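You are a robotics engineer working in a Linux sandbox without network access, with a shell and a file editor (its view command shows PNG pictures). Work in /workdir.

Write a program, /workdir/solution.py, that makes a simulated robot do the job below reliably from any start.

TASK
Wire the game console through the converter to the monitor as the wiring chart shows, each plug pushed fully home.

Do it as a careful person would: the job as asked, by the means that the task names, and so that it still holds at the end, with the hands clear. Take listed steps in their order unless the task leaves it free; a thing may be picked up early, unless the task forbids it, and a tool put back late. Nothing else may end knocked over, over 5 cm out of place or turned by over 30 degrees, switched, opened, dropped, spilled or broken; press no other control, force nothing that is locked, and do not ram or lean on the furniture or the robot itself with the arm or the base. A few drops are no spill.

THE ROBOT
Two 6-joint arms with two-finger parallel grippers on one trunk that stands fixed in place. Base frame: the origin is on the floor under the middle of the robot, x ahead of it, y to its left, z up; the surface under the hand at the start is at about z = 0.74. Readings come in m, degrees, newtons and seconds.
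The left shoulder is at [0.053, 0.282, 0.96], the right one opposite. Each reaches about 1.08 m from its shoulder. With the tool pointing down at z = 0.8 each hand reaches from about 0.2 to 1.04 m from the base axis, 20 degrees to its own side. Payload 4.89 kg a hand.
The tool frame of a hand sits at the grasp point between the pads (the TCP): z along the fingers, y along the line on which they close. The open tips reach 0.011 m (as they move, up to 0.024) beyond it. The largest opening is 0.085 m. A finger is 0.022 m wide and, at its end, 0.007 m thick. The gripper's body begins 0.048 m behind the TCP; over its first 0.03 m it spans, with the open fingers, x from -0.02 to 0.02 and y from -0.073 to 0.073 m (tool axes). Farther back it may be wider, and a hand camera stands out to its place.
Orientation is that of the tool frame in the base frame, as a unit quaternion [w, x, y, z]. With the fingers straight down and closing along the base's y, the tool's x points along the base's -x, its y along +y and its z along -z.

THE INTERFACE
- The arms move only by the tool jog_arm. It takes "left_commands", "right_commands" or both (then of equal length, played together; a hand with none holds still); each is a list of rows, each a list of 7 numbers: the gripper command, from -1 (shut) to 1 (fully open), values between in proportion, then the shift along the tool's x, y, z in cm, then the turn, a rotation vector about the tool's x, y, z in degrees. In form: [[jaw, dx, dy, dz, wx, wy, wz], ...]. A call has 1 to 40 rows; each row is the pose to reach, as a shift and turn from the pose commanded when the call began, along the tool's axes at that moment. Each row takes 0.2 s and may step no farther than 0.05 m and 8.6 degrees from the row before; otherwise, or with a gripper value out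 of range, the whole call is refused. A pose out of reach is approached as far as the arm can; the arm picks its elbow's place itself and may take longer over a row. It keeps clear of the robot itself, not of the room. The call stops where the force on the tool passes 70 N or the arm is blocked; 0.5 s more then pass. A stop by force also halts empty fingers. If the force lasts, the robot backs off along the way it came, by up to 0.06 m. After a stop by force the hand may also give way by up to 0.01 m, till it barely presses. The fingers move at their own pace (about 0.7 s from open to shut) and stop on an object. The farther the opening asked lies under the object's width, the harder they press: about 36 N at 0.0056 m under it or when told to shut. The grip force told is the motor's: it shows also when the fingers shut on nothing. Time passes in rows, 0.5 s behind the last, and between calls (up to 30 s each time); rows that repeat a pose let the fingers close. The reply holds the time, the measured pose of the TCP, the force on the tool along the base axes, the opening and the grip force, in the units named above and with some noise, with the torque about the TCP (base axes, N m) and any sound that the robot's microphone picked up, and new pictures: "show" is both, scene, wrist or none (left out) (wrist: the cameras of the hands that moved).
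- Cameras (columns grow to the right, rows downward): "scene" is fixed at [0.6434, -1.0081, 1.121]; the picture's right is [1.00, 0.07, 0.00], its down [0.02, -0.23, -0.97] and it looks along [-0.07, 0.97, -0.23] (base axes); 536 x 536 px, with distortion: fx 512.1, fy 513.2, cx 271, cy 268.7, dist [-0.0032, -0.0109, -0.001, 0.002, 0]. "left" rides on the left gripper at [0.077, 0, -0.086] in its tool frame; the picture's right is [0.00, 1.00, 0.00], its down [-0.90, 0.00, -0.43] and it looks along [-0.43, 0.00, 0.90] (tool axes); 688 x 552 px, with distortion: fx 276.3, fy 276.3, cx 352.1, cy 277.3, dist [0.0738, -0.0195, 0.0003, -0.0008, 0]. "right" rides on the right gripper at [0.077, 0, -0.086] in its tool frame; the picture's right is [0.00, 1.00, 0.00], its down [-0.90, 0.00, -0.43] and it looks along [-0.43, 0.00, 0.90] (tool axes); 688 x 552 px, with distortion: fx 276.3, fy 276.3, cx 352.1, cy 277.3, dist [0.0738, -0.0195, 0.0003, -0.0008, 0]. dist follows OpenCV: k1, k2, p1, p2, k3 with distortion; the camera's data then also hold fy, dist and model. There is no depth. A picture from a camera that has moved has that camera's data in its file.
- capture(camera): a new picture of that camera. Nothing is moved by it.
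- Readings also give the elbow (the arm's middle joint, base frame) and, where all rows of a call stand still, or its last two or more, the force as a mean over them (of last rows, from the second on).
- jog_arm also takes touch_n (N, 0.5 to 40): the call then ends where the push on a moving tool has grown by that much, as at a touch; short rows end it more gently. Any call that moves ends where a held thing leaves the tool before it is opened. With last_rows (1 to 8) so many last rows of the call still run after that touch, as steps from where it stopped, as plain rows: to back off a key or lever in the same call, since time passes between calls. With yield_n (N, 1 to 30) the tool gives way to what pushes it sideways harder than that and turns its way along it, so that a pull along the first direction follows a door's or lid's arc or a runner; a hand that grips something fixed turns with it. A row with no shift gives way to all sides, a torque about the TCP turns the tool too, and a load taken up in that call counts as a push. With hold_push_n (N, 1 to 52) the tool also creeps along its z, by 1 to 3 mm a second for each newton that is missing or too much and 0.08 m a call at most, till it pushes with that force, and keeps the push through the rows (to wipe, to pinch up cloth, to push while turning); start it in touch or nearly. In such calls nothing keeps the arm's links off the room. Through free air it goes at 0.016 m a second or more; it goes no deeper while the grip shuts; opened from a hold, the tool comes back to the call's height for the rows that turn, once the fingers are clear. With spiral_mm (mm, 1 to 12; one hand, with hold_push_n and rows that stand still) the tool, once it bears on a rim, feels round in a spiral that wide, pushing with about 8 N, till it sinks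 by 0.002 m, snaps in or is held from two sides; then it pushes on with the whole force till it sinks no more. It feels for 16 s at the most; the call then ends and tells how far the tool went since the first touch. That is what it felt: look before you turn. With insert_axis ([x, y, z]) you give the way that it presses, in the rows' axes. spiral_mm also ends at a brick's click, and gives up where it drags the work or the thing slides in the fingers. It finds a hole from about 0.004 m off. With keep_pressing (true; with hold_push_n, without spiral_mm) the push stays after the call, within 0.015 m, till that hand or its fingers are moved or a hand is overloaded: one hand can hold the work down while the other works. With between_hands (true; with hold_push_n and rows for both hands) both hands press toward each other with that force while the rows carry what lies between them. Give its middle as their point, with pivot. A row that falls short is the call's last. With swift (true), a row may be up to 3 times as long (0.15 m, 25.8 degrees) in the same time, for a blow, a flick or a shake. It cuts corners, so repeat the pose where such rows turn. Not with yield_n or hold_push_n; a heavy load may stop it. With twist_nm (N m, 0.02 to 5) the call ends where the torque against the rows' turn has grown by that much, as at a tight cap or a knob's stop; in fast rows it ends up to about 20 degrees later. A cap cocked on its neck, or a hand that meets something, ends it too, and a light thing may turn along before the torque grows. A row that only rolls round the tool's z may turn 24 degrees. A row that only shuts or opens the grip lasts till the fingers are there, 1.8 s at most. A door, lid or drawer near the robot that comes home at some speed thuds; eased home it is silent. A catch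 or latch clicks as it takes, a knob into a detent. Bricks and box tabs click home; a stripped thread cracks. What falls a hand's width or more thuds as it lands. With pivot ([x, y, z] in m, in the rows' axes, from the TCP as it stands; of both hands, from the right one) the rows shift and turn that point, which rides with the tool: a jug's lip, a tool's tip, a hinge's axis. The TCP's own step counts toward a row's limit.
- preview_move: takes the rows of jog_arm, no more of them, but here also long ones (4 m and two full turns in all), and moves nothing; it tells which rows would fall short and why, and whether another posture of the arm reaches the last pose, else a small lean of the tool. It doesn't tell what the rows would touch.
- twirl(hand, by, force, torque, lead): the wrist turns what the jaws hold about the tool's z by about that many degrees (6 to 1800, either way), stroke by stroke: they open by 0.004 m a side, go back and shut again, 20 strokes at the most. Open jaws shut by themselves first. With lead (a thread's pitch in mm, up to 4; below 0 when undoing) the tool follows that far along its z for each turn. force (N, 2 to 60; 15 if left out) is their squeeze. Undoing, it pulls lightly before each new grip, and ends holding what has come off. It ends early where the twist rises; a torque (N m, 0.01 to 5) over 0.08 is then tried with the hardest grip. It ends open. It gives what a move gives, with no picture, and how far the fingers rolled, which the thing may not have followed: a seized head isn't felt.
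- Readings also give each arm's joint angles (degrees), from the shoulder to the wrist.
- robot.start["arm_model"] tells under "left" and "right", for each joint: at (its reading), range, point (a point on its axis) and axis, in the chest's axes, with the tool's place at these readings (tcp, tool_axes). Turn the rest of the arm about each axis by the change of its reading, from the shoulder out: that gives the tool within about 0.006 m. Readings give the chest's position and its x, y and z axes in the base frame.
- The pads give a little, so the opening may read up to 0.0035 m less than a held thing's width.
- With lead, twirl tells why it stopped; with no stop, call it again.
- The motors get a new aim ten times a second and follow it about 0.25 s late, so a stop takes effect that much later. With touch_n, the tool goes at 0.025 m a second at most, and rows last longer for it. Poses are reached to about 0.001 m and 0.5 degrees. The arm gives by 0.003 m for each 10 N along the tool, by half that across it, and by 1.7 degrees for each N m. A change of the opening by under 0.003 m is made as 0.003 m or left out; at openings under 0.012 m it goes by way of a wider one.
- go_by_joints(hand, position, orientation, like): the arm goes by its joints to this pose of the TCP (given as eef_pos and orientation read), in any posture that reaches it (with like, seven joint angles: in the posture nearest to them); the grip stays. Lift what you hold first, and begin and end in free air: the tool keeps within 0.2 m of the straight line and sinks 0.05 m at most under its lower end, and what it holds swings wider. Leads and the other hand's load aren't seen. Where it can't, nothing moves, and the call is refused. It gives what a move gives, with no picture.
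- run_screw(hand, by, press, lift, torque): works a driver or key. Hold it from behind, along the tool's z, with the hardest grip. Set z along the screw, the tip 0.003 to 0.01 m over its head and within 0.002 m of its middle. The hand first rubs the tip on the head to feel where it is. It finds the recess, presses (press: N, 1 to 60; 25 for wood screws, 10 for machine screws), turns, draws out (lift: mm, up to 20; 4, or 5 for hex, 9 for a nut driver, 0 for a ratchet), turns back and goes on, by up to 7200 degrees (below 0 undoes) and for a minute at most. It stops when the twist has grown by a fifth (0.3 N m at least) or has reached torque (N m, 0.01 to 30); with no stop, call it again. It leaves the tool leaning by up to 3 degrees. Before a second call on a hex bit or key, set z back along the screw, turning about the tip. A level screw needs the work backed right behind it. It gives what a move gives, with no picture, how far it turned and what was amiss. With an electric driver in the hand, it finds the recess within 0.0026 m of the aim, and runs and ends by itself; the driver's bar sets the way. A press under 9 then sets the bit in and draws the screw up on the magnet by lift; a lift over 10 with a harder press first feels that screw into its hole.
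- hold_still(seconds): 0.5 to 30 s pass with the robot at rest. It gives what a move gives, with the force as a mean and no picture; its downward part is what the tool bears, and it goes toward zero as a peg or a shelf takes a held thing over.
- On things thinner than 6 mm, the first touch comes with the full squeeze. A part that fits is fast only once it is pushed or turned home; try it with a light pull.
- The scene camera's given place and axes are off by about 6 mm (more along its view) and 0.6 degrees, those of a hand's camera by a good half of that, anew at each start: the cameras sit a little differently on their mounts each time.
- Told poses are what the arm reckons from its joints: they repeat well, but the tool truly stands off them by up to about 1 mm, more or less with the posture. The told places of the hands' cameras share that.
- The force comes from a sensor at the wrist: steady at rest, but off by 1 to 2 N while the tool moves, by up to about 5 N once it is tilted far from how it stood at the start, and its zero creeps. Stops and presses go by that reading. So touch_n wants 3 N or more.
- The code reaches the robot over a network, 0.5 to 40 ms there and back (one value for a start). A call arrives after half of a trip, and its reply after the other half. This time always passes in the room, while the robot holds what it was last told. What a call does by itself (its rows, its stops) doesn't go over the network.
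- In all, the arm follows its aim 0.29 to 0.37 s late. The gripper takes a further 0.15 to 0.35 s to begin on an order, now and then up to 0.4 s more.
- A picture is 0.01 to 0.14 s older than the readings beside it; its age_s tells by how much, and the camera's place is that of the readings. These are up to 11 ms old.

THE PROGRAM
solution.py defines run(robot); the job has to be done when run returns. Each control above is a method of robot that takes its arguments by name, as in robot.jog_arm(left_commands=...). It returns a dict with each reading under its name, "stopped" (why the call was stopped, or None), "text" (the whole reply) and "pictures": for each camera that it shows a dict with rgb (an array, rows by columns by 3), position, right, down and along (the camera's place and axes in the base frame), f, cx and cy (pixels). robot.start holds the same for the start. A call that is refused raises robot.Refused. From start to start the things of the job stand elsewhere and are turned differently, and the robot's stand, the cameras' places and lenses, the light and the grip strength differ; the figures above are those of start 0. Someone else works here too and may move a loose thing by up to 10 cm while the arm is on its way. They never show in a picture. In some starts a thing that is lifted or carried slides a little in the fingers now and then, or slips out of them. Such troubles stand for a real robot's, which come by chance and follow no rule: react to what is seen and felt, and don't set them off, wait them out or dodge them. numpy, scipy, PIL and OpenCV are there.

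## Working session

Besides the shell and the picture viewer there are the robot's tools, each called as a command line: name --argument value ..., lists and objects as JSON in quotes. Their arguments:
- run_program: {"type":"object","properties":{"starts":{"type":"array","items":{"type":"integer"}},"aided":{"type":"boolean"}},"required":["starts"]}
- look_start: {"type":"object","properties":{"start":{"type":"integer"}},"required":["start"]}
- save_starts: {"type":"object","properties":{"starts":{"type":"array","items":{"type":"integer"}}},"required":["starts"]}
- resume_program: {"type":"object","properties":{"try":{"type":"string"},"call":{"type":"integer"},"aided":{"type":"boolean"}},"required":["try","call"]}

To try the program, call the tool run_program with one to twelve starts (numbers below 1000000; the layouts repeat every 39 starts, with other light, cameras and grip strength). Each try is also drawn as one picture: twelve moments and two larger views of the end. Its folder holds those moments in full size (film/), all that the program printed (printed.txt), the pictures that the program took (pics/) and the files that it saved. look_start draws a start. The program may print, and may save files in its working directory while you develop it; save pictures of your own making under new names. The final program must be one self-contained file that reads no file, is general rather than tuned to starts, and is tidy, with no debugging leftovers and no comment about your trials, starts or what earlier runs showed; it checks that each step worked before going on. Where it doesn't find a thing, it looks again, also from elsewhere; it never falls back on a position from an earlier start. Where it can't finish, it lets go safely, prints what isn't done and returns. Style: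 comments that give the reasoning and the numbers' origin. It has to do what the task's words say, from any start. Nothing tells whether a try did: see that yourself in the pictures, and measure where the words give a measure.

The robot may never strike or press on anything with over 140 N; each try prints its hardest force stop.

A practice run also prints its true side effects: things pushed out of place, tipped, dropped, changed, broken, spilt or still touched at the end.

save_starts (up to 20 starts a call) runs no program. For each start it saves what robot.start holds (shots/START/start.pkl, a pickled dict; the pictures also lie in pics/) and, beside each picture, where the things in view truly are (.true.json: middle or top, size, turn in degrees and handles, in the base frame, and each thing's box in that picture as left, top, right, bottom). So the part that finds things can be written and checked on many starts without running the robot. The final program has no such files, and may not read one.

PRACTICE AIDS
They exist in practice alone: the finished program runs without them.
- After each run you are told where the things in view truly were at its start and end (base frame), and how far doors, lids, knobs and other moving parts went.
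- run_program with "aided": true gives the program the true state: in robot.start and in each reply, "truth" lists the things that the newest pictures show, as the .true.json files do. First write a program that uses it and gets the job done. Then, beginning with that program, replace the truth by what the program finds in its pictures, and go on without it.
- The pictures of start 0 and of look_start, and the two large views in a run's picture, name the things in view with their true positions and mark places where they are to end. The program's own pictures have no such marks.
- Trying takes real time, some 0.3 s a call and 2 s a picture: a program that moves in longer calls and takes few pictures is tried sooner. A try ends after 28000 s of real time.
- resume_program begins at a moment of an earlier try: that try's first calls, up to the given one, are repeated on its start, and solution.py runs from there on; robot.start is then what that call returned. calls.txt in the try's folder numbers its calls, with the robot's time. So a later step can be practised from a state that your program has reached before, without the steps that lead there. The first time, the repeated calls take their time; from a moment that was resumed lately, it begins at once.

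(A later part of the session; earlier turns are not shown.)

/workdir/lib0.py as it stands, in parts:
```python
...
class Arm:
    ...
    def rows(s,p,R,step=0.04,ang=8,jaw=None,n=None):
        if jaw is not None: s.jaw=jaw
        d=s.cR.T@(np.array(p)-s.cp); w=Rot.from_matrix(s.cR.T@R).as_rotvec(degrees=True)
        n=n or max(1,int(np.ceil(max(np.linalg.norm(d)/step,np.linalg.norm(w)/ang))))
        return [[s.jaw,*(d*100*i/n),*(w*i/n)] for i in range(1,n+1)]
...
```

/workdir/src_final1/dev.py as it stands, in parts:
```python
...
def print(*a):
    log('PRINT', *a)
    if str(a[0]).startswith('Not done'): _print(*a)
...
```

resume_program --try "042_start345" --call 63 --aided true

```text
start 345: the program ran to its end; ended at 173 s after 1 calls; force stops 0; side effects: rig sound b is still touched; picture: runs/043_start345/film.png
truly, at the start (base frame, m): video lead middle [0.377, 0.183, 0.74]; video lead plug middle [0.452, 0.065, 0.747], turned -134.0 degrees; video lead plug middle [0.497, 0.111, 0.747], turned -134.0 degrees; sound lead middle [0.437, -0.033, 0.742]; sound lead plug middle [0.555, -0.201, 0.746], turned -165.0 degrees; sound lead plug middle [0.598, -0.19, 0.746], turned -165.0 degrees; power lead middle [0.673, -0.17, 0.742]; power lead plug middle [0.579, -0.086, 0.746], turned 38.0 degrees; power lead plug middle [0.614, -0.059, 0.745], turned 38.0 degrees; screen lead middle [0.684, -0.101, 0.742]; screen lead plug middle [0.59, 0.01, 0.745], turned 9.0 degrees; screen lead plug middle [0.634, 0.017, 0.745], turned 9.0 degrees; light switch rocker middle [0.837, 0.342, 1.193], turned to 7.0 degrees (shut -7.0, open 7.0); game console middle [0.65, 0.269, 0.774], turned -49.0 degrees; door lever middle [0.573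, 0.66, 1.021], turned to -0.0 degrees (shut 0.0, open 40.0)
truly, at the end (base frame, m): video lead middle [0.429, 0.157, 0.748]; video lead plug middle [0.452, 0.063, 0.747], turned -124.0 degrees; video lead plug middle [0.58, 0.132, 0.774], turned -49.0 degrees; sound lead middle [0.604, -0.143, 0.751]; sound lead plug middle [0.901, -0.216, 0.774], turned -47.0 degrees; sound lead plug middle [0.533, 0.176, 0.777], turned -54.0 degrees; power lead middle [0.669, -0.174, 0.742]; power lead plug middle [0.579, -0.086, 0.746], turned 38.0 degrees; power lead plug middle [0.614, -0.059, 0.745], turned 38.0 degrees; screen lead middle [0.758, -0.275, 0.748]; screen lead plug middle [0.697, -0.126, 0.745], turned 0.0 degrees; screen lead plug middle [0.861, -0.177, 0.774], turned -47.0 degrees; game console middle [0.65, 0.269, 0.774], turned -49.0 degrees; door lever middle [0.573, 0.66, 1.021], turned to -0.0 degrees (shut 0.0, open 40.0); door middle [0.369, 0.864, 0.999], turned to 0.0 degrees (shut 0.0, open 100.0)
truly, parts that move: light switch rocker turns from -7 (shut) to 7 (open) degrees: 7 at the start, 7 to 7 on the way, 7 at the end; door lever turns from 0 (shut) to 40 (open) degrees: -0 at the start, -0 to -0 on the way, -0 at the end; door turns from 0 (shut) to 100 (open) degrees: 0 at the start, 0 to 0 on the way, 0 at the end
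t: 172.8
left_eef_pos: [0.3205, 0.5468, 1.1401]
left_orientation: [0.0, -0.224, 0.975, -0.001]
left_force: [-0.4, 0.5, 0.0]
left_wrist_torque: [-0.08, -0.05, 0.02]
left_grip_width: 0.0851
left_grasp_force: 0.1
left_joint angles: [-53.6, -32.7, 0.0, 113.2, 80.5, 89.9, -27.6]
left_elbow: [-0.071, 0.2309, 1.3181]
right_eef_pos: [0.5323, 0.1755, 0.7971]
right_orientation: [-0.005, -0.353, 0.936, 0.0]
right_force: [-8.4, -5.7, 4.8]
right_wrist_torque: [-0.03, 0.03, 0.01]
right_grip_width: 0.0115
right_grasp_force: 23.8
right_joint angles: [41.4, 48.0, 0.0, 73.4, 121.0, 89.8, 0.0]
right_elbow: [0.2919, -0.2059, 1.2441]
right joints allow a turn about the tool's z of: [170.0, -170.0]
chest position: [-0.0001, -0.0001, 0.9601]
chest axes: [[1.0, 0.0, 0.0003], [0.0, 1.0, 0.0001], [-0.0003, -0.0001, 1.0]]
{'name': 'sound lead', 'centre': [0.604, -0.143, 0.751], 'corners': [[0.707, -0.283, 0.743], [0.883, -0.233, 0.774], [0.515, 0.161, 0.781], [0.485, 0.104, 0.772]], 'top_z': 0.781}
{'name': 'sound lead plug', 'centre': [0.901, -0.216, 0.774], 'size': [0.012, 0.012, 0.052], 'yaw': -47.0, 'tilt': 90, 'foot_top_z': [0.767, 0.781]}
{'name': 'sound lead plug', 'centre': [0.533, 0.176, 0.777], 'size': [0.012, 0.012, 0.052], 'yaw': -54.0, 'tilt': 81, 'foot_top_z': [0.765, 0.789]}
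{'name': 'game console', 'centre': [0.65, 0.269, 0.774], 'size': [0.2, 0.25, 0.069], 'yaw': -49.0, 'tilt': 0, 'foot_top_z': [0.74, 0.809]}
```

resume_program --try "042_start345" --call 65 --aided true

```text
start 345: the program ran to its end; ended at 191 s after 1 calls; force stops 0; side effects: rig sound b is still touched; picture: runs/044_start345/film.png
truly, at the start (base frame, m): video lead middle [0.377, 0.183, 0.74]; video lead plug middle [0.452, 0.065, 0.747], turned -134.0 degrees; video lead plug middle [0.497, 0.111, 0.747], turned -134.0 degrees; sound lead middle [0.437, -0.033, 0.742]; sound lead plug middle [0.555, -0.201, 0.746], turned -165.0 degrees; sound lead plug middle [0.598, -0.19, 0.746], turned -165.0 degrees; power lead middle [0.673, -0.17, 0.742]; power lead plug middle [0.579, -0.086, 0.746], turned 38.0 degrees; power lead plug middle [0.614, -0.059, 0.745], turned 38.0 degrees; screen lead middle [0.684, -0.101, 0.742]; screen lead plug middle [0.59, 0.01, 0.745], turned 9.0 degrees; screen lead plug middle [0.634, 0.017, 0.745], turned 9.0 degrees; light switch rocker middle [0.837, 0.342, 1.193], turned to 7.0 degrees (shut -7.0, open 7.0); game console middle [0.65, 0.269, 0.774], turned -49.0 degrees; door lever middle [0.573, 0.66, 1.021], turned to -0.0 degrees (shut 0.0, open 40.0)
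truly, at the end (base frame, m): video lead middle [0.428, 0.159, 0.748]; video lead plug middle [0.452, 0.063, 0.747], turned -124.0 degrees; video lead plug middle [0.577, 0.135, 0.774], turned -49.0 degrees; sound lead middle [0.604, -0.138, 0.752]; sound lead plug middle [0.901, -0.216, 0.774], turned -47.0 degrees; sound lead plug middle [0.533, 0.182, 0.778], turned -54.0 degrees; power lead middle [0.669, -0.174, 0.742]; power lead plug middle [0.579, -0.086, 0.746], turned 38.0 degrees; power lead plug middle [0.614, -0.059, 0.745], turned 38.0 degrees; screen lead middle [0.758, -0.275, 0.748]; screen lead plug middle [0.697, -0.126, 0.745], turned 0.0 degrees; screen lead plug middle [0.861, -0.177, 0.774], turned -47.0 degrees; game console middle [0.649, 0.271, 0.774], turned -49.0 degrees; door lever middle [0.573, 0.66, 1.021], turned to -0.0 degrees (shut 0.0, open 40.0); door middle [0.369, 0.864, 0.999], turned to 0.0 degrees (shut 0.0, open 100.0)
truly, parts that move: light switch rocker turns from -7 (shut) to 7 (open) degrees: 7 at the start, 7 to 7 on the way, 7 at the end; door lever turns from 0 (shut) to 40 (open) degrees: -0 at the start, -0 to -0 on the way, -0 at the end; door turns from 0 (shut) to 100 (open) degrees: 0 at the start, 0 to 0 on the way, 0 at the end
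t: 190.9
left_eef_pos: [0.3208, 0.5469, 1.1399]
left_orientation: [0.0, -0.224, 0.975, -0.001]
left_force: [-0.3, 0.7, 0.5]
left_mean force: [-0.55, 0.65, 0.2]
left_wrist_torque: [-0.11, -0.05, 0.02]
left_grip_width: 0.0851
left_grasp_force: 0.1
left_joint angles: [-53.6, -32.7, 0.0, 113.2, 80.5, 89.9, -27.6]
left_elbow: [-0.0709, 0.231, 1.3182]
right_eef_pos: [0.5315, 0.1827, 0.7979]
right_orientation: [0.0, -0.352, 0.935, -0.04]
right_force: [-3.1, -4.8, -7.6]
right_mean force: [-5.76, -5.76, 0.37]
right_wrist_torque: [-0.17, 0.19, -0.06]
right_grip_width: 0.0115
right_grasp_force: 24.4
right_joint angles: [43.2, 49.5, 0.0, 70.1, 117.9, 94.2, 2.0]
right_elbow: [0.2911, -0.1939, 1.2359]
right joints allow a turn about the tool's z of: [170.0, -170.0]
the right tool went since the first touch: [-0.0004, 0.0073, 0.0011]
chest position: [0.0002, -0.0, 0.9601]
chest axes: [[1.0, 0.0, -0.000
{'name': 'sound lead', 'centre': [0.604, -0.138, 0.752], 'corners': [[0.706, -0.279, 0.743], [0.883, -0.233, 0.774], [0.515, 0.167, 0.782], [0.484, 0.111, 0.773]], 'top_z': 0.782}
{'name': 'sound lead plug', 'centre': [0.901, -0.216, 0.774], 'size': [0.012, 0.012, 0.052], 'yaw': -47.0, 'tilt': 90, 'foot_top_z': [0.767, 0.781]}
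{'name': 'sound lead plug', 'centre': [0.533, 0.182, 0.778], 'size': [0.012, 0.012, 0.052], 'yaw': -54.0, 'tilt': 80, 'foot_top_z': [0.766, 0.79]}
{'name': 'game console', 'centre': [0.649, 0.271, 0.774], 'size': [0.2, 0.25, 0.069], 'yaw': -49.0, 'tilt': 0, 'foot_top_z': [0.74, 0.809]}
```

```bash
cd /workdir; cp sol.py solution.py; md5sum solution.py; ls -d runs/04[3-9]*
```

```text
298fd6d4ee1f72ee3662dd8e10e2b6f4  solution.py
runs/043_start345
runs/044_start345
```

```bash
cd /workdir; sed -n 1,88p src/dev.py | grep -nE "jab|insert|push" ; grep -h -iE "jab" runs/040_start*/printed.txt | head -8 | cut -c1-200; grep -c "" runs/040_start171/printed.txt
```

```text
40:for _n in 'free_cord next_port approach plan_fetch pick offset feel_round push jab note_plugs lay_down aim_at slide_path see_to check'.split(): _wrap(Wiring, _n, _n in ('see_to',))
1
```

```bash
cd /workdir; sed -n 1,88p src/dev.py | cut -c1-170 | sed -n 1,60p; ls runs/040_start171 | head -20
```

```text
# ---- development hooks (not part of the final program)
import pickle as _pk, sys as _sys, traceback as _tb
_LOG = open('log.txt', 'w'); _V = []; _N = [0]; _T = [0]; _MAX = [520]
_print = print
def log(*a):
    _print(f'[{_N[0]} t{_T[0]:.0f}]', *a, file=_LOG, flush=True)
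def print(*a):
    log('PRINT', *a)
    if str(a[0]).startswith('Not done'): _print(*a)
def _r(x, n=1): return np.round(np.asarray(x, float), n).tolist()
def _f(x):
    if isinstance(x, Pose): return f'P{_r(x.place)} h{x.heading:.1f} l{x.lean:.1f}'
    if isinstance(x, Plug): return f'<{x.kind.name} {_r(x.front[:2])} h{x.heading:.0f} s{x.score:.2f}>'
    if isinstance(x, Device): return f'<{x.model.name} {_r(x.origin[:2])} h{x.heading:.1f} s{x.score:.2f} v{x.shown:.2f}>'
    if isinstance(x, Hold): return f'H({x.kind.name} l{x.lean} {_r(x.front)})'
    if isinstance(x, View): return f'view{getattr(x, "n", "")}'
    if isinstance(x, Clutter): return _f(x.plug)
    if isinstance(x, Arm): return x.side
    if isinstance(x, Pinch): return x.part
    if isinstance(x, (Kind, Model)): return x.name
    if isinstance(x, Socket): return x.label
    if isinstance(x, Wiring): return ''
    if isinstance(x, dict): return ' '.join(_f(v) for v in x.values())
    if isinstance(x, list) and x and isinstance(x[0], np.ndarray): return ''
    if isinstance(x, list) and x and isinstance(x[0], Device): return _f((x[0], x[-1]))
    if isinstance(x, (list, tuple, set)): return '(' + ' '.join(_f(v) for v in x) + ')'
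    if isinstance(x, np.ndarray): return str(_r(x)) if x.size < 7 else 'arr'
    if isinstance(x, (float, np.floating)): return f'{x:.2f}'
    return str(x)
def _wrap(owner, name, args=True):
    g = globals()
    f = g.get(name) if owner is None else getattr(owner, name, None)
    if f is None: return
    def w(*a, **k):
        r = f(*a, **k); log(name, _f(a) if args else '', '->', _f(r)); return r
    if owner is None: g[name] = w
    else: setattr(owner, name, w)
for _n in 'free_cord next_port approach plan_fetch pick offset feel_round push jab note_plugs lay_down aim_at slide_path see_to check'.split(): _wrap(Wiring, _n, _n in ('
_wrap(None, 'search_devices', False); _wrap(Hold, 'slip', False)
_refit = Wiring.refit
def _refit2(self, view, model, held=()):
    b = self.devices[model]; r = _refit(self, view, model, held); log('refit', _f(b), '->', r, _f(self.devices[model])); return r
Wiring.refit = _refit2
_jog = Arm.jog
def _jog2(self, rows, mends=2, **o):
    ok = _jog(self, rows, mends, **o); r = self.reply; _N[0] += 1; _T[0] = r['t']
    if _N[0] > _MAX[0]: raise RuntimeError('too many calls')
    f = self.force @ turn('z', self.pose.heading)
    log('  jog', self.side[0], len(rows), {k: (_r(v, 2) if not isinstance(v, str) else v) for k, v in o.items()} or '', _f(self.pose), 'F', _r(f), 'w', _r(self.opening), 
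        {k: v for k, v in r.items() if not k.startswith(('left', 'right', 'chest', 'stop')) and k not in ('t', 'text', 'stopped', 'pictures', 'truth')} or '', '' if ok or
    return ok
Arm.jog = _jog2
_look = Arm.look
_JOB = [None]
def _look2(self):
    v = _look(self); v.n = len(_V); pic = self.reply['pictures'][self.side]; J = _JOB[0]
    cv2.imwrite(f'v{v.n:03d}.png', pic['rgb'][..., ::-1])
    _V.append(dict(pic={k: x for k, x in pic.items() if k != 'rgb'}, tcp=self.pose.place, axes=self.pose.axes, mount=self.mount, w=self.opening, call=_N[0], by=_sys._getf
calls.txt
film
film.png
log.txt
pics
printed.txt
solution.py
v000.png
v001.png
v002.png
v003.png
v004.png
v005.png
v006.png
v007.png
v008.png
v009.png
v010.png
v011.png
v012.png
```

```bash
cd /workdir; python - <<'E'
import glob,re,collections
stat=collections.defaultdict(collections.Counter); rows=[]
for f in sorted(glob.glob('runs/03[3-9]_*/log.txt')+glob.glob('runs/040_*/log.txt')):
    port=None; seq=[]
    def flush():
        global seq
        if seq:
            stat[port.split()[0]][' '.join(seq)]+=1
            if any(s.startswith('j') for s in seq): rows.append((f.split('/')[1],port,' '.join(seq)))
        seq=[]
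    for l in open(f):
        m=re.match(r'\[\d+ t\d+\] (\w+) +-> (.*)',l)
        if not m: continue
        n,r=m.groups()
        if n=='next_port': flush(); port=r
        elif n=='push': seq.append('p'+r[0])
        elif n=='jab': seq.append('j'+r[0])
        elif n=='feel_round': seq.append('f')
    flush()
for k,v in stat.items(): print(k,dict(v))
for r in rows: print(*r)
E
```

```text
monitor {'pF jF jF': 2, 'pF jF jT': 1, 'pT': 207, 'pT pF': 1, 'f pF jF jF': 1, 'pF': 1, 'pF pF pF pF': 1, 'pF jT': 2, 'f pT': 1}
console {'pT': 137, 'pF jT': 2, 'pF jF jT': 3, 'pF jF jF': 1}
converter {'pT': 209, 'pT pF': 2, 'pF jF jF': 1, 'pF f pT': 1}
033_start66 monitor INPUT B pF jF jF
034_start66 monitor INPUT B pF jF jT
035_start127 console SOUND OUT pF jT
037_start143 console SOUND OUT pF jF jT
037_start145 console SOUND OUT pF jF jF
037_start149 converter SCREEN OUT pF jF jF
037_start150 console SOUND OUT pF jT
038_start155 monitor INPUT B f pF jF jF
038_start170 monitor SOUND IN pF jT
039_start297 monitor SOUND IN pF jT
039_start297 console VIDEO OUT pF jF jT
039_start297 console SOUND OUT pF jF jT
040_start171 monitor SOUND IN pF jF jF
```

run_program --starts '[366,367,374]' --aided false

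```text
start 366: the program ran to its end; ended at 568 s after 244 calls; force stops 0; side effects: none; picture: runs/045_start366/film.png
truly, at the start (base frame, m): video lead middle [0.44, 0.146, 0.743]; video lead plug middle [0.501, 0.02, 0.747], turned -141.0 degrees; video lead plug middle [0.551, 0.06, 0.747], turned -141.0 degrees; sound lead middle [0.452, -0.024, 0.742]; sound lead plug middle [0.613, -0.18, 0.746], turned -128.0 degrees; sound lead plug middle [0.64, -0.145, 0.746], turned -128.0 degrees; power lead middle [0.642, -0.115, 0.743]; power lead plug middle [0.532, -0.078, 0.746], turned 79.0 degrees; power lead plug middle [0.541, -0.034, 0.745], turned 79.0 degrees; screen lead middle [0.759, -0.146, 0.742]; screen lead plug middle [0.645, -0.062, 0.745], turned 44.0 degrees; screen lead plug middle [0.677, -0.031, 0.745], turned 44.0 degrees; light switch rocker middle [0.837, 0.342, 1.193], turned to 7.0 degrees (shut -7.0, open 7.0); game console middle [0.659, 0.28, 0.774], turned -46.0 degrees; door lever middle [0.573, 0.66, 1.021], turned to -0.0 degrees (shut 0.0, open 40.0)
truly, at the end (base frame, m): video lead middle [0.515, 0.013, 0.753]; video lead plug middle [0.649, 0.046, 0.774], turned -45.0 degrees; video lead plug middle [0.594, 0.14, 0.774], turned -46.0 degrees; sound lead middle [0.613, -0.122, 0.752]; sound lead plug middle [0.912, -0.211, 0.774], turned -42.0 degrees; sound lead plug middle [0.555, 0.191, 0.774], turned -46.0 degrees; power lead middle [0.644, -0.108, 0.757]; power lead plug middle [0.691, 0.01, 0.773], turned -45.0 degrees; power lead plug middle [0.785, -0.101, 0.774], turned -42.0 degrees; screen lead middle [0.709, -0.194, 0.753]; screen lead plug middle [0.725, -0.025, 0.774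], turned -45.0 degrees; screen lead plug middle [0.868, -0.176, 0.774], turned -42.0 degrees; door lever middle [0.573, 0.66, 1.021], turned to -0.0 degrees (shut 0.0, open 40.0); door middle [0.369, 0.864, 0.999], turned to 0.0 degrees (shut 0.0, open 100.0)
truly, parts that move: light switch rocker turns from -7 (shut) to 7 (open) degrees: 7 at the start, 7 to 7 on the way, 7 at the end; door lever turns from 0 (shut) to 40 (open) degrees: -0 at the start, -0 to -0 on the way, -0 at the end; door turns from 0 (shut) to 100 (open) degrees: 0 at the start, 0 to 0 on the way, 0 at the end
console SOUND OUT: the plug slipped in the fingers
converter SCREEN OUT: its plug is not in sight
converter SCREEN OUT: the fingers did not close on the plug

start 367: the program ran to its end; ended at 401 s after 166 calls; force stops 0; side effects: none; picture: runs/045_start367/film.png
truly, at the start (base frame, m): video lead middle [0.386, 0.02, 0.744]; video lead plug middle [0.506, -0.047, 0.747], turned -110.0 degrees; video lead plug middle [0.528, 0.013, 0.747], turned -106.0 degrees; sound lead middle [0.362, -0.051, 0.737]; sound lead plug middle [0.534, -0.202, 0.746], turned -125.0 degrees; sound lead plug middle [0.553, -0.156, 0.746], turned -119.0 degrees; power lead middle [0.733, -0.123, 0.742]; power lead plug middle [0.624, -0.06, 0.746], turned 50.0 degrees; power lead plug middle [0.652, -0.026, 0.745], turned 50.0 degrees; screen lead middle [0.857, -0.156, 0.743]; screen lead plug middle [0.726, -0.114, 0.745], turned 72.0 degrees; screen lead plug middle [0.74, -0.072, 0.745], turned 72.0 degrees; game console middle [0.621, 0.259, 0.774], turned -42.0 degrees; light switch rocker middle [0.837, 0.342, 1.193], turned to 7.0 degrees (shut -7.0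, open 7.0); door lever middle [0.573, 0.66, 1.021], turned to -0.0 degrees (shut 0.0, open 40.0); rig monitor middle [0.931, -0.069, 0.852], turned -40.0 degrees
truly, at the end (base frame, m): video lead middle [0.51, -0.011, 0.754]; video lead plug middle [0.649, 0.046, 0.774], turned -45.0 degrees; video lead plug middle [0.567, 0.114, 0.774], turned -42.0 degrees; sound lead middle [0.615, -0.128, 0.752]; sound lead plug middle [0.94, -0.189, 0.774], turned -40.0 degrees; sound lead plug middle [0.524, 0.161, 0.774], turned -42.0 degrees; power lead middle [0.673, -0.126, 0.755]; power lead plug middle [0.691, 0.01, 0.774], turned -45.0 degrees; power lead plug middle [0.81, -0.083, 0.774], turned -40.0 degrees; screen lead middle [0.743, -0.175, 0.757]; screen lead plug middle [0.896, -0.155, 0.774], turned -40.0 degrees; screen lead plug middle [0.725, -0.024, 0.774], turned -45.0 degrees; door lever middle [0.573, 0.66, 1.021], turned to -0.0 degrees (shut 0.0, open 40.0); door middle [0.369, 0.864, 0.999], turned to 0.0 degrees (shut 0.0, open 100.0)
truly, parts that move: light switch rocker turns from -7 (shut) to 7 (open) degrees: 7 at the start, 7 to 7 on the way, 7 at the end; door lever turns from 0 (shut) to 40 (open) degrees: -0 at the start, -0 to -0 on the way, -0 at the end; door turns from 0 (shut) to 100 (open) degrees: 0 at the start, 0 to 0 on the way, 0 at the end

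start 374: the program ran to its end; ended at 485 s after 208 calls; force stops 0; side effects: none; picture: runs/045_start374/film.png
truly, at the start (base frame, m): video lead middle [0.474, 0.234, 0.743]; video lead plug middle [0.501, 0.097, 0.747], turned -156.0 degrees; video lead plug middle [0.559, 0.123, 0.747], turned -156.0 degrees; sound lead middle [0.325, -0.002, 0.733]; sound lead plug middle [0.483, -0.159, 0.746], turned -116.0 degrees; sound lead plug middle [0.509, -0.124, 0.746], turned -119.0 degrees; power lead middle [0.582, -0.158, 0.742]; power lead plug middle [0.537, -0.04, 0.746], turned 11.0 degrees; power lead plug middle [0.58, -0.031, 0.745], turned 11.0 degrees; screen lead middle [0.72, -0.056, 0.742]; screen lead plug middle [0.599, 0.018, 0.745], turned 49.0 degrees; screen lead plug middle [0.628, 0.052, 0.745], turned 49.0 degrees; light switch rocker middle [0.802, 0.377, 1.193], turned to 7.0 degrees (shut -7.0, open 7.0); game console middle [0.627, 0.334, 0.774], turned -41.0 degrees; door lever middle [0.538, 0.695, 1.021], turned to -0.0 degrees (shut 0.0, open 40.0)
truly, at the end (base frame, m): video lead middle [0.479, 0.077, 0.751]; video lead plug middle [0.613, 0.082, 0.774], turned -45.0 degrees; video lead plug middle [0.574, 0.189, 0.774], turned -41.0 degrees; sound lead middle [0.585, -0.08, 0.753]; sound lead plug middle [0.887, -0.16, 0.774], turned -46.0 degrees; sound lead plug middle [0.53, 0.236, 0.774], turned -41.0 degrees; power lead middle [0.634, -0.088, 0.755]; power lead plug middle [0.656, 0.045, 0.774], turned -45.0 degrees; power lead plug middle [0.769, -0.041, 0.773], turned -46.0 degrees; screen lead middle [0.688, -0.14, 0.754]; screen lead plug middle [0.847, -0.122, 0.774], turned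 -46.0 degrees; screen lead plug middle [0.69, 0.011, 0.773], turned -45.0 degrees; door lever middle [0.538, 0.695, 1.021], turned to -0.0 degrees (shut 0.0, open 40.0); door middle [0.334, 0.899, 0.999], turned to 0.0 degrees (shut 0.0, open 100.0)
truly, parts that move: light switch rocker turns from -7 (shut) to 7 (open) degrees: 7 at the start, 7 to 7 on the way, 7 at the end; door lever turns from 0 (shut) to 40 (open) degrees: -0 at the start, -0 to -0 on the way, -0 at the end; door turns from 0 (shut) to 100 (open) degrees: 0 at the start, 0 to 0 on the way, 0 at the end
monitor INPUT B: the plug did not go home
```

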